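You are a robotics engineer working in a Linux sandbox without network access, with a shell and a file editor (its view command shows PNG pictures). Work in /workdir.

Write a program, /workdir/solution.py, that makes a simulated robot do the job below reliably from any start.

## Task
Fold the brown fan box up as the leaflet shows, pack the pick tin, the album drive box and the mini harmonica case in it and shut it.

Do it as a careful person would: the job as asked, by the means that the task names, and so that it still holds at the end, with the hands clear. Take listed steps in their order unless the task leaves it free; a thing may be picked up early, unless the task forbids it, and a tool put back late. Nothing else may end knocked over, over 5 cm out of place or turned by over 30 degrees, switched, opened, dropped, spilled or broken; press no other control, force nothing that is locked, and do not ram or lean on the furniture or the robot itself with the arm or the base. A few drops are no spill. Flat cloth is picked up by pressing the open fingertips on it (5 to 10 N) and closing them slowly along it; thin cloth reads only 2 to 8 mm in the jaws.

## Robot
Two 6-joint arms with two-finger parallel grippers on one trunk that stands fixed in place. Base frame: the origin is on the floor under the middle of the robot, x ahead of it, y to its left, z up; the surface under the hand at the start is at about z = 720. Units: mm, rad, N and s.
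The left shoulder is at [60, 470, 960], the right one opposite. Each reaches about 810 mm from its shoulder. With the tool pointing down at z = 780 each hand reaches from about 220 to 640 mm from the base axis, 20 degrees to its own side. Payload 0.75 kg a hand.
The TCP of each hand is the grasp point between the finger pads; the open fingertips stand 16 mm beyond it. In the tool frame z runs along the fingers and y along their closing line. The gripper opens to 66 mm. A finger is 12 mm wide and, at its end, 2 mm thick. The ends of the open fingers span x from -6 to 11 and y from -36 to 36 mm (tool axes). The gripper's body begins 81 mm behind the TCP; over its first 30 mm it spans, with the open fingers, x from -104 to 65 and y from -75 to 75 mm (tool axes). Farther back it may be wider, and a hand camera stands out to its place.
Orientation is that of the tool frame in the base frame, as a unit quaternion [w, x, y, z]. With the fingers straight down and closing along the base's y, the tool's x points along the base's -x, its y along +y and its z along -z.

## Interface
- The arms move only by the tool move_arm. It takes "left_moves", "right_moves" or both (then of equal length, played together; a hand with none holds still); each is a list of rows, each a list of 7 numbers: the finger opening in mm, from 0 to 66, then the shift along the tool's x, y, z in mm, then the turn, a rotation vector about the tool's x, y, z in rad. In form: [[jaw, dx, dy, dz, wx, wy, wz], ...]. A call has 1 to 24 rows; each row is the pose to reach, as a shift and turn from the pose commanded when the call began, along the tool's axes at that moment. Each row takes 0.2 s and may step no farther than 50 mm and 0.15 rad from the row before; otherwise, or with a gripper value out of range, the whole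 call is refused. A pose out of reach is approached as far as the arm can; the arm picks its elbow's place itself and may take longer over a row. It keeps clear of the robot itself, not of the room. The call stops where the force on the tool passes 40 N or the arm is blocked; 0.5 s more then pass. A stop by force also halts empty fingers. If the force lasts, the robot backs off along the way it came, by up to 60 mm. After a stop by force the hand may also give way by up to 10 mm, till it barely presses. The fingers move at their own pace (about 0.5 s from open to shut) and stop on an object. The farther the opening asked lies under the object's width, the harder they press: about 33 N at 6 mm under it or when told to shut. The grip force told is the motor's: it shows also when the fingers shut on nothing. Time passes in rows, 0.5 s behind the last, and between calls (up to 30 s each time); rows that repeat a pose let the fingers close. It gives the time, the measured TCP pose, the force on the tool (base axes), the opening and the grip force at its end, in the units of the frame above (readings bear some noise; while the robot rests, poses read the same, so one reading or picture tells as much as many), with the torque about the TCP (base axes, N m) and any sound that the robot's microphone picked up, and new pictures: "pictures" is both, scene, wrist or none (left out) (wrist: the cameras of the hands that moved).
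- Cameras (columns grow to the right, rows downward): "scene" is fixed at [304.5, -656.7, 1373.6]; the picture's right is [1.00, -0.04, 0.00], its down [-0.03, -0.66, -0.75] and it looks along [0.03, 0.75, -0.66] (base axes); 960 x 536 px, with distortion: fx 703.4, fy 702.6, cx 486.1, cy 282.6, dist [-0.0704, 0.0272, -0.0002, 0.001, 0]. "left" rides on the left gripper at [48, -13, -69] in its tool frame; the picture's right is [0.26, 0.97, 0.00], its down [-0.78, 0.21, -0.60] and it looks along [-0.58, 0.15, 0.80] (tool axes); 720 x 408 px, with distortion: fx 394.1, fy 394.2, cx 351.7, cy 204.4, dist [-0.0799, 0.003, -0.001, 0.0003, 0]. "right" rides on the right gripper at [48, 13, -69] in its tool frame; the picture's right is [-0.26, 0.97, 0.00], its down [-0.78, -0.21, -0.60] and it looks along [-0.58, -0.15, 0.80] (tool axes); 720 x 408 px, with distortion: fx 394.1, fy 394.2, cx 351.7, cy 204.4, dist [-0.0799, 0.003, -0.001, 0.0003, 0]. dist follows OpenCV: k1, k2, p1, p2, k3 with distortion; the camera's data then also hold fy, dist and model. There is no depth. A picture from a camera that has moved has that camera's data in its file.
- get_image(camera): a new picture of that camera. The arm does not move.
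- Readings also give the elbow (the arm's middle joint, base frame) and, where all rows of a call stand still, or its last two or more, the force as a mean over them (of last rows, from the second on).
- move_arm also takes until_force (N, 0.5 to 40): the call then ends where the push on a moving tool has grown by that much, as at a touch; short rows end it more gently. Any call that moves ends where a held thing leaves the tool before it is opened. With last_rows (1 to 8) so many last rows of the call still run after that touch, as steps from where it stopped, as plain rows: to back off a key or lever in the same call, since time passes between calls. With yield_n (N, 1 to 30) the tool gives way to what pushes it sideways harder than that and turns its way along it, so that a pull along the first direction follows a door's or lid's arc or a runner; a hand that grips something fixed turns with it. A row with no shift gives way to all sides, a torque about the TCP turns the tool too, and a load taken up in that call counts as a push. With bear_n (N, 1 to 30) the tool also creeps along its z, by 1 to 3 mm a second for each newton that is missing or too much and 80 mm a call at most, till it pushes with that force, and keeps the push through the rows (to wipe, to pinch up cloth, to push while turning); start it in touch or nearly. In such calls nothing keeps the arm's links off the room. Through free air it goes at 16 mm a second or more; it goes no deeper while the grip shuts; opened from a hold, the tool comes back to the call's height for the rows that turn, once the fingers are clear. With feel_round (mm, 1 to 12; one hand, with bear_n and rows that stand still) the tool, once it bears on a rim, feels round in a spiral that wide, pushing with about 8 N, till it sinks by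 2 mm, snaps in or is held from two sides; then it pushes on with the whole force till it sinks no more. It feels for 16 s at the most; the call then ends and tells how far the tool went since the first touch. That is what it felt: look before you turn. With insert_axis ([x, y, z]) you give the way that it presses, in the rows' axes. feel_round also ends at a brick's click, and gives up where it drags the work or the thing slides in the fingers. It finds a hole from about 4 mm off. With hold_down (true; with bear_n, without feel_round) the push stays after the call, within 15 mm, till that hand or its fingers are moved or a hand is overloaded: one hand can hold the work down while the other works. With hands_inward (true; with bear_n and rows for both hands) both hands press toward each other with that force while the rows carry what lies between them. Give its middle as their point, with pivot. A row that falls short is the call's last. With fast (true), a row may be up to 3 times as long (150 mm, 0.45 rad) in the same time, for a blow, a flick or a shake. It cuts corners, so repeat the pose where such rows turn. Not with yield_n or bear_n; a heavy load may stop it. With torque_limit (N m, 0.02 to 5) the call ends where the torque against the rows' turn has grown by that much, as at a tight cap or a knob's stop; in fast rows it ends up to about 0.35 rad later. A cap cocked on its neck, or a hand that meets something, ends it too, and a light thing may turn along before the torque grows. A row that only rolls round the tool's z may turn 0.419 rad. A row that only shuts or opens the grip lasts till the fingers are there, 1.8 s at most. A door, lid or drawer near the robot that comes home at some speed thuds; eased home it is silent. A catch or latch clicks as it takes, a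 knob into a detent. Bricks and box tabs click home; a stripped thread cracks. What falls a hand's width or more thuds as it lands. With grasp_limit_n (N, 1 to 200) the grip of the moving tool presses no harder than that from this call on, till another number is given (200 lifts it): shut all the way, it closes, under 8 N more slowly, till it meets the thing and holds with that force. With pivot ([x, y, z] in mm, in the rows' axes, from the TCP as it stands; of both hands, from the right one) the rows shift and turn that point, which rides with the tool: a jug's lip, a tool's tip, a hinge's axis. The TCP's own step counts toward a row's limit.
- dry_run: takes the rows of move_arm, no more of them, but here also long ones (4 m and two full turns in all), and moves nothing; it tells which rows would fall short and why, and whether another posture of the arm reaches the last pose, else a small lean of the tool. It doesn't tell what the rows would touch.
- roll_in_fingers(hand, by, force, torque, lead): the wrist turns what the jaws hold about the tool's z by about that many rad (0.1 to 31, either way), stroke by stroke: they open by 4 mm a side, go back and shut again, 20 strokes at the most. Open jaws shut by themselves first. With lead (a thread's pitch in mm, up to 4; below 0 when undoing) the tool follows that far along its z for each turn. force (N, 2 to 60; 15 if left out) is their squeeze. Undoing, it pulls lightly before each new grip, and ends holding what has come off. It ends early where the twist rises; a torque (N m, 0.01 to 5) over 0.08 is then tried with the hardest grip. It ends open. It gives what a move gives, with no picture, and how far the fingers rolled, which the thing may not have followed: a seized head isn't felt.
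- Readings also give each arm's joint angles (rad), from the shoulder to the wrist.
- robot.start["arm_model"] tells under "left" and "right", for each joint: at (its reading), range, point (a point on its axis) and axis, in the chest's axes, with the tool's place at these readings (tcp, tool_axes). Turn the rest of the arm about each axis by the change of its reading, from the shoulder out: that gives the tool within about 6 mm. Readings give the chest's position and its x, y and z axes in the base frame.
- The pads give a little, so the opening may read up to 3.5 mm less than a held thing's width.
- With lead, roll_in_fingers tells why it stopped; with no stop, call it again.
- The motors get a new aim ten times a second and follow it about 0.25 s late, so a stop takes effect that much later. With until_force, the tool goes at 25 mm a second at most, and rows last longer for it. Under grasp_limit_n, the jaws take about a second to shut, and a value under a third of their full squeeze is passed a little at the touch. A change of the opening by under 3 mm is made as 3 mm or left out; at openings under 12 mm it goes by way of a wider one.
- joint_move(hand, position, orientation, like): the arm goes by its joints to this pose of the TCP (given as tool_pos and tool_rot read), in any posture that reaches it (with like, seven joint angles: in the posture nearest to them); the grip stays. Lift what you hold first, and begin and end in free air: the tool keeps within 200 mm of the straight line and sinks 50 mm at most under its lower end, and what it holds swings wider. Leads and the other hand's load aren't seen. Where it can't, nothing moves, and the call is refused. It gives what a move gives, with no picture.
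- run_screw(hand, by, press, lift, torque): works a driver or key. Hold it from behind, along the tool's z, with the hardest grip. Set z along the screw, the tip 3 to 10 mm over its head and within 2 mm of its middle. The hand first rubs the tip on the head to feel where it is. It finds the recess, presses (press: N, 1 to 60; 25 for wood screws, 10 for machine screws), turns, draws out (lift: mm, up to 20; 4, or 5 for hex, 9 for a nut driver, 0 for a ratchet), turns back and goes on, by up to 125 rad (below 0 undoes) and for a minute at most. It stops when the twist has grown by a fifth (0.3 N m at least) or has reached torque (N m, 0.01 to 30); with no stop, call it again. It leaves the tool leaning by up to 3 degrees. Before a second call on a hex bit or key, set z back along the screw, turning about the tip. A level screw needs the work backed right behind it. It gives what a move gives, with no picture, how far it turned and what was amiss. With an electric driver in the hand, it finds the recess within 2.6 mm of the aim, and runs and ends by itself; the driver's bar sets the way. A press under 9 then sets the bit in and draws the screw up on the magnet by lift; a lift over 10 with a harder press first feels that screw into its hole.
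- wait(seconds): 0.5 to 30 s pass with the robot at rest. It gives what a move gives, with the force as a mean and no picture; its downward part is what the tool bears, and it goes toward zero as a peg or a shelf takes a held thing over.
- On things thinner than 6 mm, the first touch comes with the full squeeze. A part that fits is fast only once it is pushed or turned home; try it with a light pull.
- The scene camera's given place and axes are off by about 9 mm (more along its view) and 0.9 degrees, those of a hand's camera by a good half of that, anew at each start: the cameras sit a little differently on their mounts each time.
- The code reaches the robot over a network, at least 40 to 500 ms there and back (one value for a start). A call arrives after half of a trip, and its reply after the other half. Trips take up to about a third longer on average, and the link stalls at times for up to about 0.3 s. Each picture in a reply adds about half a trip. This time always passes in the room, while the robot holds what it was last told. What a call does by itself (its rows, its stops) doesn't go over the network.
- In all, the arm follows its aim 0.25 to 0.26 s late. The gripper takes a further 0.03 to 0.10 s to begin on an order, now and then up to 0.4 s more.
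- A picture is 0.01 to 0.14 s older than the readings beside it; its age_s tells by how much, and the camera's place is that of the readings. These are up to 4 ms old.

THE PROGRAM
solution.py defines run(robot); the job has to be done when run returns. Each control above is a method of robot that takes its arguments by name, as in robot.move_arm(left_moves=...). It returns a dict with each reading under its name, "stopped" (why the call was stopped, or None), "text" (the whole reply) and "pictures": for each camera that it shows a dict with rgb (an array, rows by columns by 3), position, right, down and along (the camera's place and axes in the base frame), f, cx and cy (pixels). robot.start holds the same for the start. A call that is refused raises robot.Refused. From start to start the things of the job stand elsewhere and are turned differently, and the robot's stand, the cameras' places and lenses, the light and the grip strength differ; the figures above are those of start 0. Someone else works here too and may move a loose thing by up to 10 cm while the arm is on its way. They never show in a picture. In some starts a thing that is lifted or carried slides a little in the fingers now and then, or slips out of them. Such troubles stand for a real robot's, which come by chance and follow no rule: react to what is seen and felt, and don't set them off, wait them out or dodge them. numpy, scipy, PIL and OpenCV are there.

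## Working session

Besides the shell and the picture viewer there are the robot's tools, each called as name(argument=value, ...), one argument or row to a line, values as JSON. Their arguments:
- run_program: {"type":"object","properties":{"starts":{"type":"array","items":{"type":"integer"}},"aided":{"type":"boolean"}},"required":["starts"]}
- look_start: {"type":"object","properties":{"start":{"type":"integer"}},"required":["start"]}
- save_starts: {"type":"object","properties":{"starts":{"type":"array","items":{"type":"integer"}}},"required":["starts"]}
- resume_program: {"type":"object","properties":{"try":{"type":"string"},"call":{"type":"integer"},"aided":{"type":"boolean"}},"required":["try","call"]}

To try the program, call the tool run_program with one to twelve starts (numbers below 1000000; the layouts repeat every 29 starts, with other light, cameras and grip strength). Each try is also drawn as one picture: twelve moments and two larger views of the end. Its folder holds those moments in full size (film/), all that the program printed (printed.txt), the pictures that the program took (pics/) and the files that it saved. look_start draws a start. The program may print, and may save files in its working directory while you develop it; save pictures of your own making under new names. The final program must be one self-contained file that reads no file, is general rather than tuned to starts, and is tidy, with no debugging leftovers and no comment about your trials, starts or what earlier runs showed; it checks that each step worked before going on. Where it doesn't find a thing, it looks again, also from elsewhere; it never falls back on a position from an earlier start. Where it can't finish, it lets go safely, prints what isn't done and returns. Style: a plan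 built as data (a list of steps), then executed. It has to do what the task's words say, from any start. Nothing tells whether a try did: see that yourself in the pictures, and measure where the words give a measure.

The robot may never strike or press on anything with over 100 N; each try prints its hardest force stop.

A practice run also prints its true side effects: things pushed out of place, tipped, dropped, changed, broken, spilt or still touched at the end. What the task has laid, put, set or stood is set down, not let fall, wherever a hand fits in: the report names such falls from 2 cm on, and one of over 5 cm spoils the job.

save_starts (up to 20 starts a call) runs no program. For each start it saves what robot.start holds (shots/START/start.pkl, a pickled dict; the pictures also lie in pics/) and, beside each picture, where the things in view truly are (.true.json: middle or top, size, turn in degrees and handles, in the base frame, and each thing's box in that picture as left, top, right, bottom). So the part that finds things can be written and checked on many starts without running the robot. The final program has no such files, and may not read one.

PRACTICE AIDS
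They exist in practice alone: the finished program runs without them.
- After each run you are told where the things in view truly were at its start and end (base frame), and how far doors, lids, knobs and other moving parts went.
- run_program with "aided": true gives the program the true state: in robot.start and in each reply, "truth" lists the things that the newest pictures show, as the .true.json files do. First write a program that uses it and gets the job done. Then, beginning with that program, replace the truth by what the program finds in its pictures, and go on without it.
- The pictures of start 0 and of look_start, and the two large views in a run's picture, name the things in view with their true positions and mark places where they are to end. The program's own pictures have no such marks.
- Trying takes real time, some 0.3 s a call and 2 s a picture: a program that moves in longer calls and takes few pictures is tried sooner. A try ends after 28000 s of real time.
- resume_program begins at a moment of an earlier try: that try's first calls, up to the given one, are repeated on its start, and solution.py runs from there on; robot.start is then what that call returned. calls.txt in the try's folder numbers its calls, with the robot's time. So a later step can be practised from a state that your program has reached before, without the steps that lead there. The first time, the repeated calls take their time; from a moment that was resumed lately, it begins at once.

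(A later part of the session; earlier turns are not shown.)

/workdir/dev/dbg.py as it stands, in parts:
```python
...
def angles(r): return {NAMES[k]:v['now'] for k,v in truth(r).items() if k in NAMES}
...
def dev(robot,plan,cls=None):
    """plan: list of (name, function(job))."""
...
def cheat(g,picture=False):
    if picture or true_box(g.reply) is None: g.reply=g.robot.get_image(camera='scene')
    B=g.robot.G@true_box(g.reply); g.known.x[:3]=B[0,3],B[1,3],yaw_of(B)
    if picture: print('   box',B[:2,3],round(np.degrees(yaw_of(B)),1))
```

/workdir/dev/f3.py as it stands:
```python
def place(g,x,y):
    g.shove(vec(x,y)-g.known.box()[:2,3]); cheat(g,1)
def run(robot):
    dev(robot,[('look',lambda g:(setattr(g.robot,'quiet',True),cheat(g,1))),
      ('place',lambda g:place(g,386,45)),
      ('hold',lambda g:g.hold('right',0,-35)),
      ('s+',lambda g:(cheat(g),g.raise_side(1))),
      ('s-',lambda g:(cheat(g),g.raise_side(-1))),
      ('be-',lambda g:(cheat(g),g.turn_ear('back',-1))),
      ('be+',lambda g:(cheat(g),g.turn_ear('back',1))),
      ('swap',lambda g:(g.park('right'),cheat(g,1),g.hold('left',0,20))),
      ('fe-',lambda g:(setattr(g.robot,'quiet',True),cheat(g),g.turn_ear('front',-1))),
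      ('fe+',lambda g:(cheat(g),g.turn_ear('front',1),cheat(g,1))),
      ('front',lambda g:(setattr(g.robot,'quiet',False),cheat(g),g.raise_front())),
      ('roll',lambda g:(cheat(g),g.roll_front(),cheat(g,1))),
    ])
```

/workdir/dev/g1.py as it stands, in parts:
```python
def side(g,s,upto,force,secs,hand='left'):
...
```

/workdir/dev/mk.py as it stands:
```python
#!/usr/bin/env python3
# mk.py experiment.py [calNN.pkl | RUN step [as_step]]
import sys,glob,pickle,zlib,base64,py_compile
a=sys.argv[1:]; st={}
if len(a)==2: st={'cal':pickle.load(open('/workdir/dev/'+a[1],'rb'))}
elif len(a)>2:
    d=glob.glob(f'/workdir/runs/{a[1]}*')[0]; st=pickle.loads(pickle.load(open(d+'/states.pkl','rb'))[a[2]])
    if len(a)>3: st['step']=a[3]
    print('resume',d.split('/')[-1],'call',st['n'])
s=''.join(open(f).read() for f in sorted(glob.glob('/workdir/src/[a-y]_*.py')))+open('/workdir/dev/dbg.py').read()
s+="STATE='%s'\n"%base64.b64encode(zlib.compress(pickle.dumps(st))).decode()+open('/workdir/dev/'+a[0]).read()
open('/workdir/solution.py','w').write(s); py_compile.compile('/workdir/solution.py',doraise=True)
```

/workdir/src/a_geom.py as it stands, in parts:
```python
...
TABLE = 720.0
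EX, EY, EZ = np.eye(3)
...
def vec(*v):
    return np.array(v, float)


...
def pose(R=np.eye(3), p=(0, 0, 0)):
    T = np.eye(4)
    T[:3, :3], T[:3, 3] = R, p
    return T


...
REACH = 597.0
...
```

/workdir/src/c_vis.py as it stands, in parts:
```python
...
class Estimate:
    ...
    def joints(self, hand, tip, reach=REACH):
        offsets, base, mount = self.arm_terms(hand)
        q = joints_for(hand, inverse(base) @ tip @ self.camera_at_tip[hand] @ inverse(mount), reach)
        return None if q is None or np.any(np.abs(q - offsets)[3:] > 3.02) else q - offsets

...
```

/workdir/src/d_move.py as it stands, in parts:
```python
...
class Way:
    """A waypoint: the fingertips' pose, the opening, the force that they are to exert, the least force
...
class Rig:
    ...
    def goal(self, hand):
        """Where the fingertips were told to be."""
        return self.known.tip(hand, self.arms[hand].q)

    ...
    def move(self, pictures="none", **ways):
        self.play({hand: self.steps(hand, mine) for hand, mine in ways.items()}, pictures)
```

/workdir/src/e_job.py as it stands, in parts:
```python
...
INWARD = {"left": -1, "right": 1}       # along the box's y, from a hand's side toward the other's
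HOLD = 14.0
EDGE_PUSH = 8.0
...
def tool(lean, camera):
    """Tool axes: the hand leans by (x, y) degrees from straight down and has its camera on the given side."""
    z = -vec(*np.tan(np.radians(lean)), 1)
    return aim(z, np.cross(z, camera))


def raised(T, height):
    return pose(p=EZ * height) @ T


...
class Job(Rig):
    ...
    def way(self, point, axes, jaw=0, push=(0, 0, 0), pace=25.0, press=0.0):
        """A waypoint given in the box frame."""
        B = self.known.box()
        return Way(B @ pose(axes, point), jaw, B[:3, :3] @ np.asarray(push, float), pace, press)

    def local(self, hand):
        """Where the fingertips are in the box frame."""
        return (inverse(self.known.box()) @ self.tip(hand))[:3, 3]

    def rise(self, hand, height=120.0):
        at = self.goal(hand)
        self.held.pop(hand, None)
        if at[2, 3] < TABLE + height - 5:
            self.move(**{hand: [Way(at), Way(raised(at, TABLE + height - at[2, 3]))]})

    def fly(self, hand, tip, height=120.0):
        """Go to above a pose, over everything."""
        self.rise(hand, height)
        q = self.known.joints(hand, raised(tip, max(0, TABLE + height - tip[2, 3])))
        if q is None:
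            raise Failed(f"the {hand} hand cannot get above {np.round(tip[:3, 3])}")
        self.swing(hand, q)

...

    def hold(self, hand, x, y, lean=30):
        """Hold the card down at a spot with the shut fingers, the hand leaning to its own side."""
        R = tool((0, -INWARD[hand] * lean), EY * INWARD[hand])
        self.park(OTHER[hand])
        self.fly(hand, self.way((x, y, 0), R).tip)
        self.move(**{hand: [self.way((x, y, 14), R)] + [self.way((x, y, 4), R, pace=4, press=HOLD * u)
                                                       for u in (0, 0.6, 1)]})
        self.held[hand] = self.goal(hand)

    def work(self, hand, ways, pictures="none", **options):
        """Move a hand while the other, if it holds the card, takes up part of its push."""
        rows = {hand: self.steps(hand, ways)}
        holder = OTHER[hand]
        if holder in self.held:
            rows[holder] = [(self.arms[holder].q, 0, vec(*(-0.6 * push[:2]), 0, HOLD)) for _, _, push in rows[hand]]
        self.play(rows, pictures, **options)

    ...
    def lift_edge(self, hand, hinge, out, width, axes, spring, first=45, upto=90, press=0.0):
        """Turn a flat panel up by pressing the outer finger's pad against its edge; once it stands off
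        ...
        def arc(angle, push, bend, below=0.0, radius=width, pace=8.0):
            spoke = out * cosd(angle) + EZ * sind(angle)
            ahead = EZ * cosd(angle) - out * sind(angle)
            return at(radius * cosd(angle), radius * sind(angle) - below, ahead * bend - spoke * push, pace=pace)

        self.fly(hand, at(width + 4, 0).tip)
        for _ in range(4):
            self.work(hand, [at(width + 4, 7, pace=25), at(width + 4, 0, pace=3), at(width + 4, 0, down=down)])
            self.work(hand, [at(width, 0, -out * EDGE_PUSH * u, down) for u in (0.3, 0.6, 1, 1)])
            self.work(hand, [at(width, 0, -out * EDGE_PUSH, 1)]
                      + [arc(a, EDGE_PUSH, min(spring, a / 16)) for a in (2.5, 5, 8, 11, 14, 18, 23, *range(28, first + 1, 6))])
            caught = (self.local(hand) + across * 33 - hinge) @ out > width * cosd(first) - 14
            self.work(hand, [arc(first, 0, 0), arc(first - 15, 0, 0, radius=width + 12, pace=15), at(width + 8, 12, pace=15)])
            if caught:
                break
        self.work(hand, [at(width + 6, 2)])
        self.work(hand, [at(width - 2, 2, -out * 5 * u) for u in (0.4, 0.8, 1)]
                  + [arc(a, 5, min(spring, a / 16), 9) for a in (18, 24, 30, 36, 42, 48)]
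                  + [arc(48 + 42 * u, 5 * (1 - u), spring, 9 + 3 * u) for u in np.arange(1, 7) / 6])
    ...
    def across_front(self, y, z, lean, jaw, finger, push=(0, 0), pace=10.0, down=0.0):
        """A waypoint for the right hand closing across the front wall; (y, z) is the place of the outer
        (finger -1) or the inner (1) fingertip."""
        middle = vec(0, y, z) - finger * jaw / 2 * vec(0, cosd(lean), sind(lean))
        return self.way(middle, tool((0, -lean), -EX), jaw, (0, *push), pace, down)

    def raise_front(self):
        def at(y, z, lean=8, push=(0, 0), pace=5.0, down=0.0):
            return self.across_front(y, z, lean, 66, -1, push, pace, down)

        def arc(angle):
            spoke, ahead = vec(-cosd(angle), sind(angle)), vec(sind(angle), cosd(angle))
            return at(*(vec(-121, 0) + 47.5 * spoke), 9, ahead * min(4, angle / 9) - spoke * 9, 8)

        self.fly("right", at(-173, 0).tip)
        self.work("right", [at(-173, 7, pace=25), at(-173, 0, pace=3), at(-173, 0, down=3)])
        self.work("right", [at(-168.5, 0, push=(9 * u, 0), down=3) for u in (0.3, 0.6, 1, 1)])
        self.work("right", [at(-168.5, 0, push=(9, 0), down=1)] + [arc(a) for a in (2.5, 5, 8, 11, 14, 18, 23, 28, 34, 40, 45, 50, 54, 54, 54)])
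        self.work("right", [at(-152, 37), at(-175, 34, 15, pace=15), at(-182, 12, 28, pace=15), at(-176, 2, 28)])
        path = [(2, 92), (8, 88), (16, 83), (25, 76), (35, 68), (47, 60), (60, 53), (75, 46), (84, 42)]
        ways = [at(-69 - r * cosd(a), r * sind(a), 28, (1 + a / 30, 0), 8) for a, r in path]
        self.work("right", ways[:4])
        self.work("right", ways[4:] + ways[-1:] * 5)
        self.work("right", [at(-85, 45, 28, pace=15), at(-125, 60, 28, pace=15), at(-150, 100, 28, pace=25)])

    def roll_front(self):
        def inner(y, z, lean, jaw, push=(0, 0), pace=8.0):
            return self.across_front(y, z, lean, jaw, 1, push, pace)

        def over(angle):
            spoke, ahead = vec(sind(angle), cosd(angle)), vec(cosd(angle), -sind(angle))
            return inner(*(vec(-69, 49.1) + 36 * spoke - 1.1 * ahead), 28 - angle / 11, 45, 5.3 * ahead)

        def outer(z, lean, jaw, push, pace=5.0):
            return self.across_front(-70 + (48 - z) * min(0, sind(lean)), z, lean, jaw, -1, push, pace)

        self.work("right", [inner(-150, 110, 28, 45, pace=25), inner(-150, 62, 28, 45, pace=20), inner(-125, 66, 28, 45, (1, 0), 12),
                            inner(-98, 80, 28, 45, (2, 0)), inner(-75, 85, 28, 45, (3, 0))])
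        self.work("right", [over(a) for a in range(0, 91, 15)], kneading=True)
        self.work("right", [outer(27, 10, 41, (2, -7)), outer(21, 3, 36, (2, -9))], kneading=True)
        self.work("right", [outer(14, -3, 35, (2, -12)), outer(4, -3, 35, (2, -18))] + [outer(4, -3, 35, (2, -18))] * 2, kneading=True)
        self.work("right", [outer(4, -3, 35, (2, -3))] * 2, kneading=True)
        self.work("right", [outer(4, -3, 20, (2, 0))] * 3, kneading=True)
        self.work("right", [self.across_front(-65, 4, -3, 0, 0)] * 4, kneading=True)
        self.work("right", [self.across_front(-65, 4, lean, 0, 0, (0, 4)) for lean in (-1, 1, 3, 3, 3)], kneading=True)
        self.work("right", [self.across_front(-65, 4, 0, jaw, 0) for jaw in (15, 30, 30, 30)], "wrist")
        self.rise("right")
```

View /tmp/m.png

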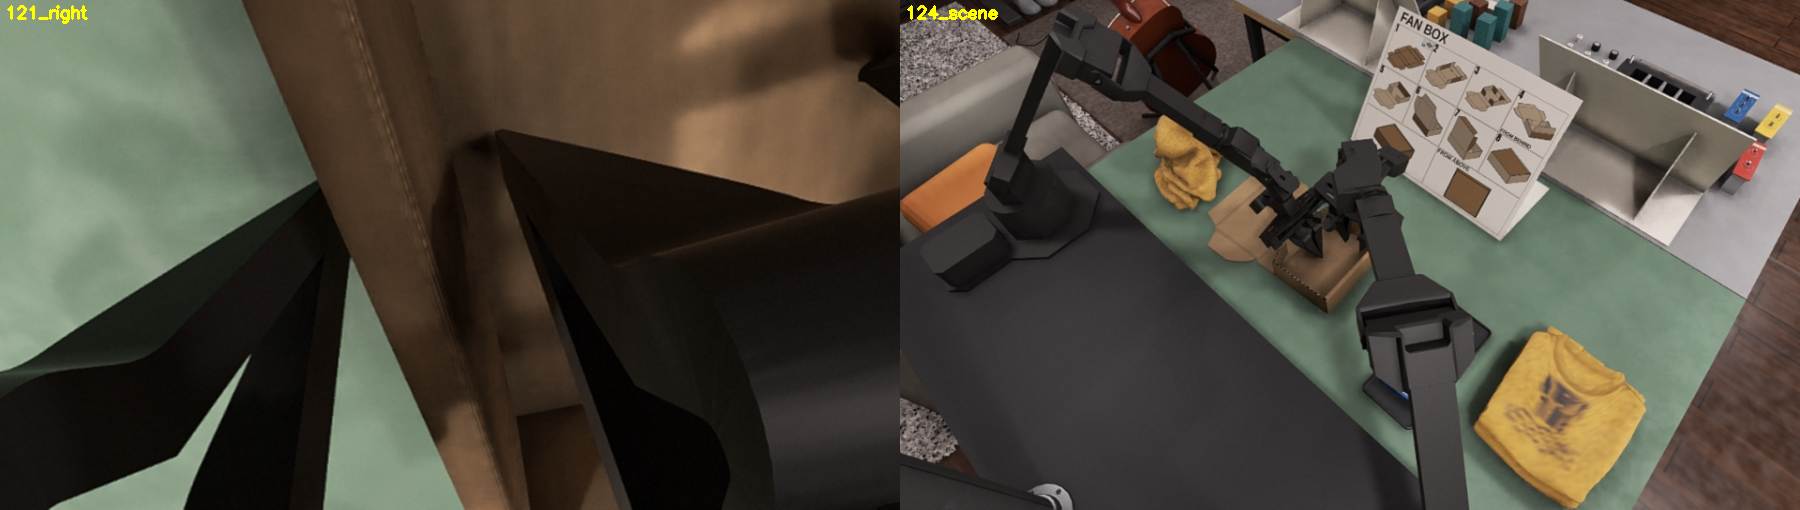

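```bash
cd /workdir && cat > dev/h1.py <<'E'
def seat(g):
    g.reply=g.robot.wait(seconds=3); print(angles(g.reply).get('inner'))
    R=tool((0,-5),-EX)
    g.work('right',[g.way((0,-63,62),R,0),g.way((0,-63,52),R,0,pace=4)])
    for f in (5,10,15,20,25):
        g.work('right',[g.way((0,-63,50),R,0,(0,0,-f))]*3)
    g.work('right',[g.way((0,-63,50),R,0),g.way((0,-63,80),R,0),g.way((0,-40,70),R,66)],'wrist')
    g.reply=g.robot.wait(seconds=3)
    g.rise('left')
    g.reply=g.robot.wait(seconds=3)
def run(robot):
    dev(robot,[('seat',lambda g:(seat(g))),
    ])
E
python3 dev/mk.py h1.py 045 end seat
```

```text
resume 045_start17 call 94
```

resume_program(
  try="045_start17",
  call=94,
  aided=true,
)

```text
start 17: the program ran to its end; ended at 223 s after 10 calls; force stops 1, the hardest at 40 N; side effects: none; picture: runs/047_start17/film.png
truly, at the start (base frame, mm): brown fan box middle [441.0, 89.0, 722.0], turned 8.0 degrees; pick tin middle [438.0, -224.0, 732.0], turned 85.0 degrees; brown fan box inside top [441.0, 90.0, 723.0], turned 8.0 degrees; album drive box middle [364.0, -223.0, 733.0], turned 89.0 degrees; mini harmonica case middle [294.0, -222.0, 734.0], turned 94.0 degrees; folded tour t-shirt middle [431.0, -441.0, 772.0], turned -90.0 degrees; folded tour t-shirt middle [427.0, -439.0, 751.0], turned -89.0 degrees; merchandise tray middle [366.0, -223.0, 725.0], turned 89.0 degrees; folded tour t-shirt middle [427.0, -445.0, 730.0], turned -91.0 degrees; brown fan box left side middle [332.0, 72.0, 722.0], turned to 0.0 degrees (shut 90.0, open 0.0); brown fan box left front ear middle [346.0, -21.0, 722.0], turned to -0.0 degrees (shut 90.0, open 0.0); brown fan box left back ear middle [318.0, 164.0, 721.0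], turned to 0.0 degrees (shut 90.0, open 0.0); brown fan box front wall middle [455.0, -4.0, 722.0], turned to -0.0 degrees (shut 90.0, open 0.0); brown fan box wall top middle [459.0, -31.0, 722.0], turned to -0.0 degrees (shut 90.0, open 0.0); brown fan box inner wall middle [463.0, -57.0, 722.0], turned to 0.0 degrees (shut 90.0, open 0.0); brown fan box back wall middle [428.0, 181.0, 722.0], turned to 0.2 degrees (shut 90.0, open 0.0)
truly, at the end (base frame, mm): brown fan box middle [394.0, 47.0, 721.0], turned 4.0 degrees; pick tin middle [438.0, -224.0, 732.0], turned 85.0 degrees; brown fan box inside top [394.0, 49.0, 723.0], turned 4.0 degrees; mini harmonica case middle [294.0, -222.0, 734.0], turned 94.0 degrees; brown fan box wall top middle [398.0, -19.0, 771.0], turned to 69.9 degrees (shut 90.0, open 0.0); brown fan box inner wall middle [398.0, -14.0, 748.0], turned to 107.5 degrees (shut 90.0, open 0.0); brown fan box left back ear middle [329.0, 117.0, 745.0], turned to 72.3 degrees (shut 90.0, open 0.0); brown fan box front wall middle [398.0, -22.0, 746.0], turned to 89.7 degrees (shut 90.0, open 0.0); brown fan box back wall middle [388.0, 140.0, 722.0], turned to 0.1 degrees (shut 90.0, open 0.0); brown fan box right back ear middle [449.0, 126.0, 745.0], turned to 69.4 degrees (shut 90.0, open 0.0); brown fan box left side middle [308.0, 42.0, 746.0], turned to 91.5 degrees (shut 90.0, open 0.0); brown fan box right side middle [479.0, 53.0, 746.0], turned to 91.4 degrees (shut 90.0, open 0.0); brown fan box lid middle [382.0, 228.0, 722.0], turned to -0.1 degrees (shut 90.0, open 0.0); brown fan box left lid wing middle [282.0, 224.0, 722.0], turned to 0.0 degrees (shut 90.0, open 0.0); brown fan box lid flap middle [376.0, 311.0, 722.0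], turned to 0.0 degrees (shut 90.0, open 0.0); merchandise tray middle [366.0, -223.0, 725.0], turned 89.0 degrees
truly, parts that move: brown fan box left side turns from 90 (shut) to 0 (open) degrees: 0 at the start, 0 to 91.5 on the way, 91.5 at the end; brown fan box left front ear turns from 90 (shut) to 0 (open) degrees: -0 at the start, -0 to -0 on the way, -0 at the end; brown fan box left back ear turns from 90 (shut) to 0 (open) degrees: 0 at the start, 0 to 72.3 on the way, 72.3 at the end; brown fan box front wall turns from 90 (shut) to 0 (open) degrees: -0 at the start, -0 to 89.8 on the way, 89.7 at the end; brown fan box wall top turns from 90 (shut) to 0 (open) degrees: -0 at the start, -0 to 69.9 on the way, 69.9 at the end; brown fan box inner wall turns from 90 (shut) to 0 (open) degrees: 0 at the start, 0 to 108.8 on the way, 107.5 at the end; brown fan box back wall turns from 90 (shut) to 0 (open) degrees: 0.2 at the start, 0.1 to 0.2 on the way, 0.1 at the end; brown fan box right back ear turns from 90 (shut) to 0 (open) degrees: 69.4 at the start, 69.4 to 69.4 on the way, 69.4 at the end
== seat @ 94
108.6
96 r [  0 -63  53] e[0 0 1] F[1 1 3] w0 |  
97 r [ -2 -62  50] e[-2  1  0] F[-2 -1  9] w0 |  
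98 r [ -2 -62  49] e[-2  1 -1] F[ 8  9 15] w0 |  
99 r [ -2 -63  49] e[-2  0 -1] F[ 1  3 15] w0 |  
100 r [ -3 -63  49] e[-3  0 -1] F[ 2  3 21] w0 | inner=108 
101 r [ -3 -63  49] e[-3  0 -1] F[ 1  4 27] w0 |  
102 r [ -3 -38  71] e[-3  2  1] F[ -8 -10   0] w66 |  
104 l [-12  32  59] e[-11  13 -61] F[-1  1  1] w0 |  stopped in row 6 (left hand): the force on the tool passed its limit at 40 N (the readings are from after the stop) (hand on the other arm); the commanded pose is now the measured one
20, in rise
    self.move(**{hand: [Way(at), Way(raised(at, TABLE + height - at[2, 3]))]})
    ~~~~~~~~~^^^^^^^^^^^^^^^^^^^^^^^^^^^^^^^^^^^^^^^^^^^^^^^^^^^^^^^^^^^^^^^^^
  File "solution.py", line 569, in move
    self.play({hand: self.steps(hand, mine) for hand, mine in ways.items()}, pictures)
    ~~~~~~~~~^^^^^^^^^^^^^^^^^^^^^^^^^^^^^^^^^^^^^^^^^^^^^^^^^^^^^^^^^^^^^^^^^^^^^^^^^
  File "solution.py", line 553, in play
    raise Failed(f"the arm was stopped: {trouble}")
<run_path>.Failed: the arm was stopped: stopped in row 6 (left hand): the force on the tool passed its limit at 40 N (the readings are from after the stop) (hand on the other arm); the commanded pose is now the measured one

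{'s+': 92, 'fe+': 90, 'be+': 70, 's-': 92, 'be-': 72, 'fe-': 92, 'inner': 108, 'top': 70, 'front': 90}
```

```bash
cd /workdir && python3 - <<'E'
s=open('src/e_job.py').read()
a=s.index('        self.work("right", [outer(4, -3, 35, (2, -3))] * 2')
s=s[:a]+'''        self.work("right", [outer(8, -3, 35, (2, 0))] * 2, kneading=True)
        self.work("right", [outer(8, -3, 20, (2, 0))] * 3, kneading=True)
        self.work("right", [self.across_front(-65, 7, -3, 0, 0)] * 4, kneading=True)
        self.work("right", [self.across_front(-65, 6, -3, 0, 0, (-10, -3))] * 2, kneading=True)
        self.work("right", [inner(-61, 4, -3, jaw, (-10, -6)) for jaw in (12, 16, 20, 20, 20, 20)], kneading=True)
        self.work("right", [self.across_front(-65, 4, 0, jaw, 0) for jaw in (24, 30, 30, 30)])
        self.rise("right")
'''
open('src/e_job.py','w').write(s)
E
python3 dev/mk.py f3.py 042 roll
```

```text
resume 042_start17 call 83
```

resume_program(
  try="042_start17",
  call=83,
  aided=true,
)

```text
start 17: the program ran to its end; ended at 205 s after 13 calls; force stops 0; side effects: fan box is still touched; picture: runs/048_start17/film.png
truly, at the start (base frame, mm): brown fan box middle [441.0, 89.0, 722.0], turned 8.0 degrees; pick tin middle [438.0, -224.0, 732.0], turned 85.0 degrees; brown fan box inside top [441.0, 90.0, 723.0], turned 8.0 degrees; album drive box middle [364.0, -223.0, 733.0], turned 89.0 degrees; mini harmonica case middle [294.0, -222.0, 734.0], turned 94.0 degrees; folded tour t-shirt middle [431.0, -441.0, 772.0], turned -90.0 degrees; folded tour t-shirt middle [427.0, -439.0, 751.0], turned -89.0 degrees; merchandise tray middle [366.0, -223.0, 725.0], turned 89.0 degrees; folded tour t-shirt middle [427.0, -445.0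, 730.0], turned -91.0 degrees; brown fan box left side middle [332.0, 72.0, 722.0], turned to 0.0 degrees (shut 90.0, open 0.0); brown fan box left front ear middle [346.0, -21.0, 722.0], turned to -0.0 degrees (shut 90.0, open 0.0); brown fan box left back ear middle [318.0, 164.0, 721.0], turned to 0.0 degrees (shut 90.0, open 0.0); brown fan box front wall middle [455.0, -4.0, 722.0], turned to -0.0 degrees (shut 90.0, open 0.0); brown fan box wall top middle [459.0, -31.0, 722.0], turned to -0.0 degrees (shut 90.0, open 0.0); brown fan box inner wall middle [463.0, -57.0, 722.0], turned to 0.0 degrees (shut 90.0, open 0.0); brown fan box back wall middle [428.0, 181.0, 722.0], turned to 0.2 degrees (shut 90.0, open 0.0)
truly, at the end (base frame, mm): brown fan box middle [396.0, 34.0, 721.0], turned 4.0 degrees; pick tin middle [438.0, -224.0, 732.0], turned 85.0 degrees; brown fan box inside top [396.0, 36.0, 723.0], turned 4.0 degrees; album drive box middle [364.0, -223.0, 733.0], turned 89.0 degrees; mini harmonica case middle [294.0, -222.0, 734.0], turned 94.0 degrees; brown fan box back wall middle [389.0, 127.0, 722.0], turned to 0.3 degrees (shut 90.0, open 0.0); brown fan box left back ear middle [331.0, 103.0, 745.0], turned to 72.0 degrees (shut 90.0, open 0.0); brown fan box right back ear middle [451.0, 114.0, 745.0], turned to 69.2 degrees (shut 90.0, open 0.0); brown fan box wall top middle [402.0, -32.0, 770.0], turned to 81.4 degrees (shut 90.0, open 0.0); brown fan box left side middle [311.0, 27.0, 746.0], turned to 91.5 degrees (shut 90.0, open 0.0); brown fan box right side middle [482.0, 41.0, 746.0], turned to 91.5 degrees (shut 90.0, open 0.0); brown fan box inner wall middle [401.0, -28.0, 747.0], turned to 97.7 degrees (shut 90.0, open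 0.0); brown fan box front wall middle [402.0, -35.0, 746.0], turned to 89.5 degrees (shut 90.0, open 0.0); brown fan box lid middle [382.0, 215.0, 722.0], turned to -0.4 degrees (shut 90.0, open 0.0); brown fan box left lid wing middle [282.0, 210.0, 722.0], turned to 0.1 degrees (shut 90.0, open 0.0); brown fan box right lid wing middle [482.0, 225.0, 722.0], turned to 0.2 degrees (shut 90.0, open 0.0)
truly, parts that move: brown fan box left side turns from 90 (shut) to 0 (open) degrees: 0 at the start, 0 to 91.9 on the way, 91.5 at the end; brown fan box left front ear turns from 90 (shut) to 0 (open) degrees: -0 at the start, -0 to -0 on the way, -0 at the end; brown fan box left back ear turns from 90 (shut) to 0 (open) degrees: 0 at the start, 0 to 72.4 on the way, 72 at the end; brown fan box front wall turns from 90 (shut) to 0 (open) degrees: -0 at the start, -0 to 90.6 on the way, 89.5 at the end; brown fan box wall top turns from 90 (shut) to 0 (open) degrees: -0 at the start, -0 to 98.2 on the way, 81.4 at the end; brown fan box inner wall turns from 90 (shut) to 0 (open) degrees: 0 at the start, 0 to 109.9 on the way, 97.7 at the end; brown fan box back wall turns from 90 (shut) to 0 (open) degrees: 0.2 at the start, 0 to 0.5 on the way, 0.3 at the end; brown fan box right back ear turns from 90 (shut) to 0 (open) degrees: 69.5 at the start, 69.2 to 69.5 on the way, 69.2 at the end
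== roll @ 83
84 r [ -6 -90  74] e[-6  5  0] F[-6 -7  2] w45 | inner=18 top=3 front=84 
85 r [-11 -53  37] e[-11   1  -5] F[-7 -4  5] w45 | top=65 inner=38 front=88 
86 r [ -4 -53  16] e[-4 -1 -6] F[ -9 -11   7] w36 | inner=41 front=91 top=98 
87 r [  0 -60   2] e[ 0 -5 -1] F[4 5 3] w35 | inner=56 stopped in row 3 (right hand): the held thing left the tool; the commanded pose is now the measured one
88 r [ -1 -59   1] e[-1 -4 -2] F[ -6 -10  21] w34 |  
89 r [  3 -58   5] e[ 3 -3 -2] F[ -4 -10  -9] w35 | inner=55 front=88 top=92 box[ 2 -3] 1 
90 r [  3 -62   6] e[ 3  0 -1] F[ 6  3 -2] w21 | inner=81 top=84 box[ 3 -1] 1 
91 r [  5 -68   7] e[ 5 -3  0] F[11 12 -3] w8 | front=90 inner=110 top=70 box[ 3 -1] 1 
92 r [  2 -77   6] e[  2 -12   0] F[-3  9  0] w8 |  box[ 1 -8] 0 
93 r [  5 -87   2] e[  5 -16  -3] F[10 22 -5] w22 | inner=100 top=81 box[  2 -12] 1 heard: click, click 
94 r [  7 -68   9] e[ 7 -3  5] F[10  8 -4] w31 | inner=98 box[  2 -12] 1 
95 r [  4 -63 125] e[4 2 5] F[ 1  1 -4] w30 |  box[  2 -12] 1 
   box [397.   30.8] 4.2
== end @ 96
{'s+': 92, 'fe+': 90, 'be+': 70, 's-': 92, 'be-': 72, 'fe-': 92, 'inner': 98, 'top': 81, 'front': 90}
```

```bash
cd /workdir && python3 - <<'E'
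s=open('src/e_job.py').read()
s=s.replace('''    def hold(self, hand, x, y, lean=30):
        """Hold the card down at a spot with the shut fingers, the hand leaning to its own side."""
        R = tool((0, -INWARD[hand] * lean), EY * INWARD[hand])
''','''    def hold(self, hand, x, y, R=None):
        """Hold the card down at a spot with the shut fingers, the hand leaning to its own side."""
        R = tool((0, -INWARD[hand] * 30), EY * INWARD[hand]) if R is None else R
''')
s=s.replace('''        at = self.goal(hand)
        self.held.pop(hand, None)
        if at[2, 3] < TABLE + height - 5:
            self.move(**{hand: [Way(at), Way(raised(at, TABLE + height - at[2, 3]))]})
''','''        at = self.goal(hand)
        way_up = at[:3, 2] / at[2, 2] if self.held.pop(hand, None) is not None else EZ
        if at[2, 3] < TABLE + height - 5:
            self.move(**{hand: [Way(at), Way(raised(at, 6)), Way(pose(p=way_up * (TABLE + height - at[2, 3])) @ at)]})
''')
a=s.index('        self.work("right", [self.across_front(-65, 6, -3, 0, 0, (-10, -3))] * 2')
s=s[:a]+'''        self.work("right", [self.across_front(-65, 6, -3, 0, 0, (-6, -3))], kneading=True)
        self.work("right", [inner(-61, 4, -3, jaw, (-7, -6)) for jaw in (12, 16, 20, 20, 20, 20)], kneading=True)
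        self.work("right", [self.across_front(-65, 4, 0, 24, 0), self.across_front(-65, 30, 3, 30, 0),
                            self.across_front(-65, 62, 8, 30, 0, pace=20)])

    def seat_front(self):
        def at(z, down=0.0, pace=5.0):
            return self.across_front(-64.5, z, 8, 0, 0, (0, -down), pace)

        self.work("right", [at(62), at(62), at(52)] + [at(50, down) for down in (6, 12, 18, 18, 18, 0)] + [at(62, pace=15)])

    def carry(self, x, y):
        """Slide the box by its front wall."""
        self.work("right", [self.across_front(-65, z, 2, 36, 0, pace=15) for z in (62, 62, 27)])
        self.rise("left")
        self.move(right=[self.across_front(-65, 27, 2, 0, 0)] * 3)
        self.known.x[:3] = x, y, 0
        self.move(right=[self.across_front(-65, 28, 2, 0, 0)] + [self.across_front(-65, 27, 2, 0, 0)] * 2)
        self.move(right=[self.across_front(-65, 27, 2, 30, 0)] * 3)
        self.rise("right")

    def hold_lid(self):
        for lean in range(28, 43, 2):
            R = tool((-5, -lean), -EX)
            if self.known.joints("right", self.way((0, 145, 0), R).tip, REACH - 8) is not None:
                break
        self.hold("right", 0, 145, R)

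    def crease_wing(self, s):
        self.lift_edge("left", vec(82 * s, 198, 0), EX * s, 40.5, tool((7 * s + 2, 22), -EY), 3.5, 46, 164, 12)

    def crease_flap(self):
        self.lift_edge("left", vec(0, 245.4, 0), EY, 39.6, tool((0, 12), -EX), 4.3, 46, 90)
        self.rise("left")
'''
s=s.replace("vec(*(-0.6 * push[:2]), 0, HOLD)","vec(*(-0.7 * push[:2]), 0, HOLD)")
open('src/e_job.py','w').write(s)
s=open('dev/f3.py').read()
s=s.replace("""      ('front',lambda g:(setattr(g.robot,'quiet',False),cheat(g),g.raise_front())),
      ('roll',lambda g:(cheat(g),g.roll_front(),cheat(g,1))),
""","""      ('front',lambda g:(cheat(g),g.raise_front())),
      ('roll',lambda g:(cheat(g),g.roll_front())),
      ('seat',lambda g:(cheat(g),g.seat_front())),
      ('carry',lambda g:(cheat(g),g.carry(388,-30),cheat(g,1))),
      ('hl',lambda g:(g.hold_lid())),
      ('w+',lambda g:(cheat(g),g.crease_wing(1))),
      ('w-',lambda g:(cheat(g),g.crease_wing(-1))),
      ('flap',lambda g:(cheat(g),g.crease_flap(),cheat(g,1))),
""")
open('dev/f3.py','w').write(s)
E
python3 dev/mk.py f3.py 040 be-
```

```text
resume 040_start17 call 45
```

resume_program(
  try="040_start17",
  call=45,
  aided=true,
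)

```text
start 17: the program ran to its end; ended at 170 s after 33 calls; force stops 1, the hardest at 40 N; side effects: fan box is still touched; picture: runs/049_start17/film.png
truly, at the start (base frame, mm): brown fan box middle [441.0, 89.0, 722.0], turned 8.0 degrees; pick tin middle [438.0, -224.0, 732.0], turned 85.0 degrees; brown fan box inside top [441.0, 90.0, 723.0], turned 8.0 degrees; album drive box middle [364.0, -223.0, 733.0], turned 89.0 degrees; mini harmonica case middle [294.0, -222.0, 734.0], turned 94.0 degrees; folded tour t-shirt middle [431.0, -441.0, 772.0], turned -90.0 degrees; folded tour t-shirt middle [427.0, -439.0, 751.0], turned -89.0 degrees; merchandise tray middle [366.0, -223.0, 725.0], turned 89.0 degrees; folded tour t-shirt middle [427.0, -445.0, 730.0], turned -91.0 degrees; brown fan box left side middle [332.0, 72.0, 722.0], turned to 0.0 degrees (shut 90.0, open 0.0); brown fan box left front ear middle [346.0, -21.0, 722.0], turned to -0.0 degrees (shut 90.0, open 0.0); brown fan box left back ear middle [318.0, 164.0, 721.0], turned to 0.0 degrees (shut 90.0, open 0.0); brown fan box front wall middle [455.0, -4.0, 722.0], turned to -0.0 degrees (shut 90.0, open 0.0); brown fan box wall top middle [459.0, -31.0, 722.0], turned to -0.0 degrees (shut 90.0, open 0.0); brown fan box inner wall middle [463.0, -57.0, 722.0], turned to 0.0 degrees (shut 90.0, open 0.0); brown fan box back wall middle [428.0, 181.0, 722.0], turned to 0.2 degrees (shut 90.0, open 0.0)
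truly, at the end (base frame, mm): brown fan box middle [393.0, 45.0, 721.0], turned 3.0 degrees; pick tin middle [438.0, -224.0, 732.0], turned 85.0 degrees; brown fan box inside top [393.0, 47.0, 723.0], turned 3.0 degrees; album drive box middle [364.0, -223.0, 733.0], turned 89.0 degrees; mini harmonica case middle [294.0, -222.0, 734.0], turned 94.0 degrees; brown fan box inner wall middle [401.0, -102.0, 722.0], turned to -0.0 degrees (shut 90.0, open 0.0); brown fan box wall top middle [399.0, -75.0, 722.0], turned to -0.0 degrees (shut 90.0, open 0.0); brown fan box front wall middle [398.0, -48.0, 721.0], turned to -0.0 degrees (shut 90.0, open 0.0); brown fan box back wall middle [388.0, 138.0, 722.0], turned to 0.1 degrees (shut 90.0, open 0.0); brown fan box left back ear middle [331.0, 108.0, 745.0], turned to 88.6 degrees (shut 90.0, open 0.0); brown fan box right back ear middle [448.0, 114.0, 745.0], turned to 89.5 degrees (shut 90.0, open 0.0); brown fan box left side middle [307.0, 41.0, 746.0], turned to 91.9 degrees (shut 90.0, open 0.0); brown fan box right front ear middle [453.0, -18.0, 745.0], turned to 88.8 degrees (shut 90.0, open 0.0); brown fan box right side middle [479.0, 50.0, 746.0], turned to 91.9 degrees (shut 90.0, open 0.0); brown fan box left front ear middle [340.0, -23.0, 745.0], turned to 92.0 degrees (shut 90.0, open 0.0); merchandise tray middle [366.0, -223.0, 725.0], turned 89.0 degrees
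truly, parts that move: brown fan box left side turns from 90 (shut) to 0 (open) degrees: 0 at the start, 0 to 160.7 on the way, 91.9 at the end; brown fan box left front ear turns from 90 (shut) to 0 (open) degrees: -0 at the start, -77.9 to 164 on the way, 92 at the end; brown fan box left back ear turns from 90 (shut) to 0 (open) degrees: 0 at the start, -77.9 to 161.2 on the way, 88.6 at the end; brown fan box front wall turns from 90 (shut) to 0 (open) degrees: -0 at the start, -0 to 0.1 on the way, -0 at the end; brown fan box wall top turns from 90 (shut) to 0 (open) degrees: -0 at the start, -0 to -0 on the way, -0 at the end; brown fan box inner wall turns from 90 (shut) to 0 (open) degrees: 0 at the start, 0 to 0 on the way, -0 at the end; brown fan box back wall turns from 90 (shut) to 0 (open) degrees: 0.2 at the start, 0 to 0.2 on the way, 0.1 at the end; brown fan box right side turns from 90 (shut) to 0 (open) degrees: 0 at the start, 0 to 161 on the way, 91.9 at the end
== be- @ 45
47 l [-33  90  11] e[ 0  0 -2] F[-5  6  3] w44 | be-=60 s-=92 
48 l [-59  35   8] e[-2  0  0] F[-3  6  4] w24 | be-=161 s-=87 
49 l [-33  84  12] e[0 1 1] F[ 5 -4 -5] w39 | be-=89 
50 l [-33  83 122] e[-1 -1  2] F[-1  0 -5] w39 |  
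== be+ @ 50
52 l [31 87 13] e[-2 -2  1] F[ 8 -4 -5] w44 | be+=65 s+=92 
53 l [59 35  8] e[2 0 1] F[-4  5  2] w24 | be+=160 s+=88 
54 l [33 85  8] e[ 1  1 -2] F[-6  4  3] w39 | be+=90 
55 l [ 33  84 120] e[0 0 0] F[-1 -1 -4] w39 |  
== swap @ 55
56 r [   1 -100  119] e[-2  0 -1] F[ 7  6 -4] w0 |  
   box [393.5  43.3] 3.2
60 l [ 1 20  5] e[1 0 1] F[-3  5 25] w0 |  
== fe- @ 60
62 r [-36 -89  11] e[-3  0 -1] F[-6 -6  2] w44 | fe-=64 s-=90 
63 r [-61 -33   9] e[-4  3  1] F[-6 -8  3] w24 | fe-=164 s-=85 
64 r [-33 -83  11] e[-1  0  0] F[ 7  6 -6] w40 | fe-=92 
65 r [-59 -32  34] e[ 0 -2 -2] F[ -9 -10   3] w57 | s-=92 
== fe+ @ 67
69 r [ 30 -87  12] e[-3  2 -1] F[ 9  6 -5] w44 | fe+=71 
70 r [ 59 -37   8] e[ 1 -1  1] F[-6 -8  2] w24 | fe+=159 s+=84 
71 r [ 32 -85   9] e[ 0 -1 -2] F[-8 -6  2] w39 | fe+=89 
72 r [ 57 -30  34] e[-1  0 -2] F[12  9 -5] w57 | s+=92 
   box [393.7  41.9] 3.0
== front @ 75
78 r [  -1 -140    4] e[-1 -5  0] F[1 2 3] w66 |  stopped in row 4 (right hand): the force on the tool passed its limit at 40 N (the readings are from after the stop); the commanded pose is now the measured one
nt())),
                                ~~~~~~~~~~~~~^^
  File "solution.py", line 750, in raise_front
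    self.work("right", [at(-168.5, 0, push=(9 * u, 0), down=3) for u in (0.3, 0.6, 1, 1)])
    ~~~~~~~~~^^^^^^^^^^^^^^^^^^^^^^^^^^^^^^^^^^^^^^^^^^^^^^^^^^^^^^^^^^^^^^^^^^^^^^^^^^^^^
  File "solution.py", line 650, in work
    self.play(rows, pictures, **options)
    ~~~~~~~~~^^^^^^^^^^^^^^^^^^^^^^^^^^^
  File "solution.py", line 553, in play
    raise Failed(f"the arm was stopped: {trouble}")
<run_path>.Failed: the arm was stopped: stopped in row 4 (right hand): the force on the tool passed its limit at 40 N (the readings are from after the stop); the commanded pose is now the measured one

{'s+': 92, 'fe+': 89, 'be+': 90, 's-': 92, 'be-': 89, 'fe-': 92}
```

```bash
cd /workdir && python3 - <<'E'
s=open('src/e_job.py').read()
s=s.replace('''        def at(y, z, lean=8, push=(0, 0), pace=5.0, down=0.0):
            return self.across_front(y, z, lean, 66, -1, push, pace, down)
''','''        def at(y, z, lean=8, push=(0, 0), pace=5.0, down=0.0):
            return self.across_front(y + off, z, lean, 66, -1, push, pace, down)
''')
s=s.replace('''        self.fly("right", at(-173, 0).tip)
        self.work("right", [at(-173, 7, pace=25), at(-173, 0, pace=3), at(-173, 0, down=3)])
        self.work("right", [at(-168.5, 0, push=(9 * u, 0), down=3) for u in (0.3, 0.6, 1, 1)])
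        self.work("right", [at(-168.5, 0, push=(9, 0), down=1)] + [arc(a)''','''        off = 0.0
        self.fly("right", at(-175, 0).tip)
        self.work("right", [at(-175, 7, pace=25), at(-175, 0, pace=3), at(-175, 0, down=3)])
        self.work("right", [at(-170, 0, push=(push, 0), down=3) for push in (1.5, 3, 4.5, 4.5)])
        off = np.clip(self.local("right")[1] - 33 + 170, -5, 4)
        self.work("right", [at(-170, 0, push=(push, 0), down=down) for push, down in ((6, 3), (7.5, 3), (9, 3), (9, 3), (9, 1))] + [arc(a)''')
s=s.replace("return at(*(vec(-121, 0) + 47.5 * spoke), 9,","return at(*(vec(-122, 0) + 48 * spoke), 9,")
s=s.replace('''        self.work("right", [at(-152, 37), at(-175, 34''','''        off = 0.0
        self.work("right", [at(-152, 37), at(-175, 34''')
s=s.replace('''            self.work(hand, [at(width, 0, -out * EDGE_PUSH * u, down) for u in (0.3, 0.6, 1, 1)])
            self.work(hand, [at(width, 0, -out * EDGE_PUSH, 1)]
''','''            self.work(hand, [at(width, 0, -out * EDGE_PUSH * u, down) for u in (0.25, 0.5, 0.7, 0.7)])
            hinge = hinge + out * np.clip((self.local(hand) + across * 33 - hinge) @ out - width, -2, 4)
            self.work(hand, [at(width, 0, -out * EDGE_PUSH * u, down) for u in (0.85, 1, 1)] + [at(width, 0, -out * EDGE_PUSH, 1)]
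''')
open('src/e_job.py','w').write(s)
E
sed -i "s/('front',lambda g:(cheat(g),g.raise_front()))/('front',lambda g:(setattr(g.robot,'quiet',False),cheat(g),g.raise_front()))/; s/('hl',lambda g:(g.hold_lid()))/('hl',lambda g:(setattr(g.robot,'quiet',True),g.hold_lid()))/" dev/f3.py; python3 dev/mk.py f3.py 049 front
```

```text
resume 049_start17 call 75
```

resume_program(
  try="049_start17",
  call=75,
  aided=true,
)

```text
start 17: the program ran to its end; ended at 255 s after 43 calls; force stops 1, the hardest at 40 N; side effects: fan box lid is still touched; picture: runs/050_start17/film.png
truly, at the start (base frame, mm): brown fan box middle [441.0, 89.0, 722.0], turned 8.0 degrees; pick tin middle [438.0, -224.0, 732.0], turned 85.0 degrees; brown fan box inside top [441.0, 90.0, 723.0], turned 8.0 degrees; album drive box middle [364.0, -223.0, 733.0], turned 89.0 degrees; mini harmonica case middle [294.0, -222.0, 734.0], turned 94.0 degrees; folded tour t-shirt middle [431.0, -441.0, 772.0], turned -90.0 degrees; folded tour t-shirt middle [427.0, -439.0, 751.0], turned -89.0 degrees; merchandise tray middle [366.0, -223.0, 725.0], turned 89.0 degrees; folded tour t-shirt middle [427.0, -445.0, 730.0], turned -91.0 degrees; brown fan box left side middle [332.0, 72.0, 722.0], turned to 0.0 degrees (shut 90.0, open 0.0); brown fan box left front ear middle [346.0, -21.0, 722.0], turned to -0.0 degrees (shut 90.0, open 0.0); brown fan box left back ear middle [318.0, 164.0, 721.0], turned to 0.0 degrees (shut 90.0, open 0.0); brown fan box front wall middle [455.0, -4.0, 722.0], turned to -0.0 degrees (shut 90.0, open 0.0); brown fan box wall top middle [459.0, -31.0, 722.0], turned to -0.0 degrees (shut 90.0, open 0.0); brown fan box inner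 wall middle [463.0, -57.0, 722.0], turned to 0.0 degrees (shut 90.0, open 0.0); brown fan box back wall middle [428.0, 181.0, 722.0], turned to 0.2 degrees (shut 90.0, open 0.0)
truly, at the end (base frame, mm): brown fan box middle [388.0, -24.0, 722.0], turned 1.0 degrees; pick tin middle [438.0, -224.0, 732.0], turned 85.0 degrees; album drive box middle [364.0, -223.0, 733.0], turned 89.0 degrees; mini harmonica case middle [294.0, -222.0, 734.0], turned 94.0 degrees; brown fan box lid middle [385.0, 157.0, 721.0], turned to 0.1 degrees (shut 90.0, open 0.0); brown fan box back wall middle [387.0, 69.0, 722.0], turned to -0.1 degrees (shut 90.0, open 0.0); brown fan box lid flap middle [383.0, 240.0, 722.0], turned to 0.2 degrees (shut 90.0, open 0.0); brown fan box right lid wing middle [469.0, 162.0, 739.0], turned to 83.3 degrees (shut 90.0, open 0.0); brown fan box right back ear middle [446.0, 43.0, 745.0], turned to 89.1 degrees (shut 90.0, open 0.0); brown fan box left back ear middle [328.0, 41.0, 745.0], turned to 88.3 degrees (shut 90.0, open 0.0); brown fan box left lid wing middle [285.0, 158.0, 722.0], turned to 0.2 degrees (shut 90.0, open 0.0); brown fan box right side middle [474.0, -23.0, 746.0], turned to 91.5 degrees (shut 90.0, open 0.0); brown fan box left side middle [303.0, -26.0, 746.0], turned to 91.5 degrees (shut 90.0, open 0.0); brown fan box wall top middle [390.0, -90.0, 770.0], turned to 82.8 degrees (shut 90.0, open 0.0); brown fan box front wall middle [390.0, -94.0, 746.0], turned to 89.5 degrees (shut 90.0, open 0.0); tour t-shirt middle [370.0, 462.0, 757.0], its own corners (two of the hem, then the upper outer ends) [[361.0, 378.0, 722.0], [342.0, 469.0, 722.0], [471.0, 479.0, 721.0], [295.0, 405.0, 721.0]], the middle of its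 top edge [439.0, 550.0, 727.0], 17% lying open
truly, parts that move: brown fan box left side turns from 90 (shut) to 0 (open) degrees: 0 at the start, 0 to 95 on the way, 91.5 at the end; brown fan box left front ear turns from 90 (shut) to 0 (open) degrees: -0 at the start, -43.5 to 164 on the way, 89.6 at the end; brown fan box left back ear turns from 90 (shut) to 0 (open) degrees: 0 at the start, -43.5 to 161.2 on the way, 88.3 at the end; brown fan box front wall turns from 90 (shut) to 0 (open) degrees: -0 at the start, -0.1 to 90.6 on the way, 89.5 at the end; brown fan box wall top turns from 90 (shut) to 0 (open) degrees: -0 at the start, -0 to 98.6 on the way, 82.8 at the end; brown fan box inner wall turns from 90 (shut) to 0 (open) degrees: 0 at the start, 0 to 109.7 on the way, 96.3 at the end; brown fan box back wall turns from 90 (shut) to 0 (open) degrees: 0.2 at the start, -1.7 to 1.4 on the way, -0.1 at the end; brown fan box right side turns from 90 (shut) to 0 (open) degrees: 95.1 at the start, 83.9 to 95.1 on the way, 91.5 at the end
 fe+=90 
90 r [ -1 -56   7] e[-1 -2  0] F[ -3  -7 -12] w36 | inner=49 front=88 top=97 box[ 2 -1] 1 
91 r [ -1 -61   8] e[-1  1  1] F[ 12  13 -10] w22 | inner=78 top=86 back=1 box[3 0] 1 tilt 1 
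92 r [  0 -67  11] e[ 0 -2  4] F[ 9 11 -9] w8 | front=90 inner=110 top=70 box[3 0] 1 tilt 1 
93 r [ -4 -69  10] e[-4 -4  4] F[-8  1 -2] w8 |  box[ 0 -2] 0 tilt 1 
94 r [ -3 -76   7] e[-3 -5  3] F[ 9 21 -6] w21 | inner=100 top=80 back=0 box[ 0 -2] 1 heard: click, click 
95 r [  2 -62  73] e[ 2  3 11] F[10 11 -2] w28 | inner=98 box[ 0 -2] 0 
== seat @ 95
96 r [  2 -64  71] e[2 0 9] F[ 1  1 -5] w0 |  
== carry @ 96
97 r [  1 -64  38] e[ 1  1 11] F[ 0 -1  2] w36 |  
98 l [  1  87 129] e[ 1 -3  9] F[ 6 -5 -4] w0 |  
99 r [ -2 -65  36] e[-2  0  9] F[-7 -8  3] w9 | top=83 back=-2 box[-1  3] 1 tilt 2 
100 r [  1 -60  37] e[ 1  5 10] F[ 4  4 -1] w9 |  box[1 8] 1 tilt 3 
101 r [  1 -60  37] e[ 1  5 10] F[ 6  6 -2] w30 | inner=96 back=-0 box[0 7] 1 
102 r [ -1 -64 130] e[-1  1 10] F[ 0  0 -4] w30 |  box[0 7] 1 
   box [387.9 -22.9] 1.1
== hl @ 103
== w+ @ 106
110 l [ 73 201  39] e[-5  3  3] F[16 -1  0] w66 | w+=53 
111 l [ 98 198  18] e[-1  0 -1] F[-8  3  3] w66 | w+=23 
113 l [ 45 197  34] e[-5 -1 -1] F[13 -5 -6] w66 | w+=99 box[1 1] 1 
114 l [ 24 197  27] e[-4 -1  0] F[ 9 -3  0] w66 | w+=143 box[1 1] 1 
115 l [ -5 193  11] e[-27  -5 -14] F[ 0 -1  3] w66 | w+=86 box[1 1] 1 
116 l [ -4 192  10] e[-24  -6  -8] F[-4  1 16] w64 | w+=83 box[1 1] 1 
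118 l [  1 189  10] e[-18  -9   4] F[ 3 -2  1] w63 |  box[ 2 -2] -0 stopped in row 4 (left hand): the force on the tool passed its limit at 40 N (the readings are from after the stop); the commanded pose is now the measured one
^^^^^^^^^^^^^^^^^^^^^^^^^^^^^^^^^^^^^^^^^^^^^^^^^^^^^^^^^^^^^^^^^^^^^^^^^^^^^^^^
  File "solution.py", line 701, in lift_edge
    self.work(hand, [arc(min(upto, reached + 6), 0, press, -3, width - 9)] * 3)
    ~~~~~~~~~^^^^^^^^^^^^^^^^^^^^^^^^^^^^^^^^^^^^^^^^^^^^^^^^^^^^^^^^^^^^^^^^^^
  File "solution.py", line 650, in work
    self.play(rows, pictures, **options)
    ~~~~~~~~~^^^^^^^^^^^^^^^^^^^^^^^^^^^
  File "solution.py", line 553, in play
    raise Failed(f"the arm was stopped: {trouble}")
<run_path>.Failed: the arm was stopped: stopped in row 4 (left hand): the force on the tool passed its limit at 40 N (the readings are from after the stop); the commanded pose is now the measured one

{'s+': 92, 'fe+': 90, 'be+': 90, 's-': 92, 'be-': 89, 'fe-': 91, 'inner': 96, 'top': 83, 'front': 90, 'back': 0, 'w+': 83}
```

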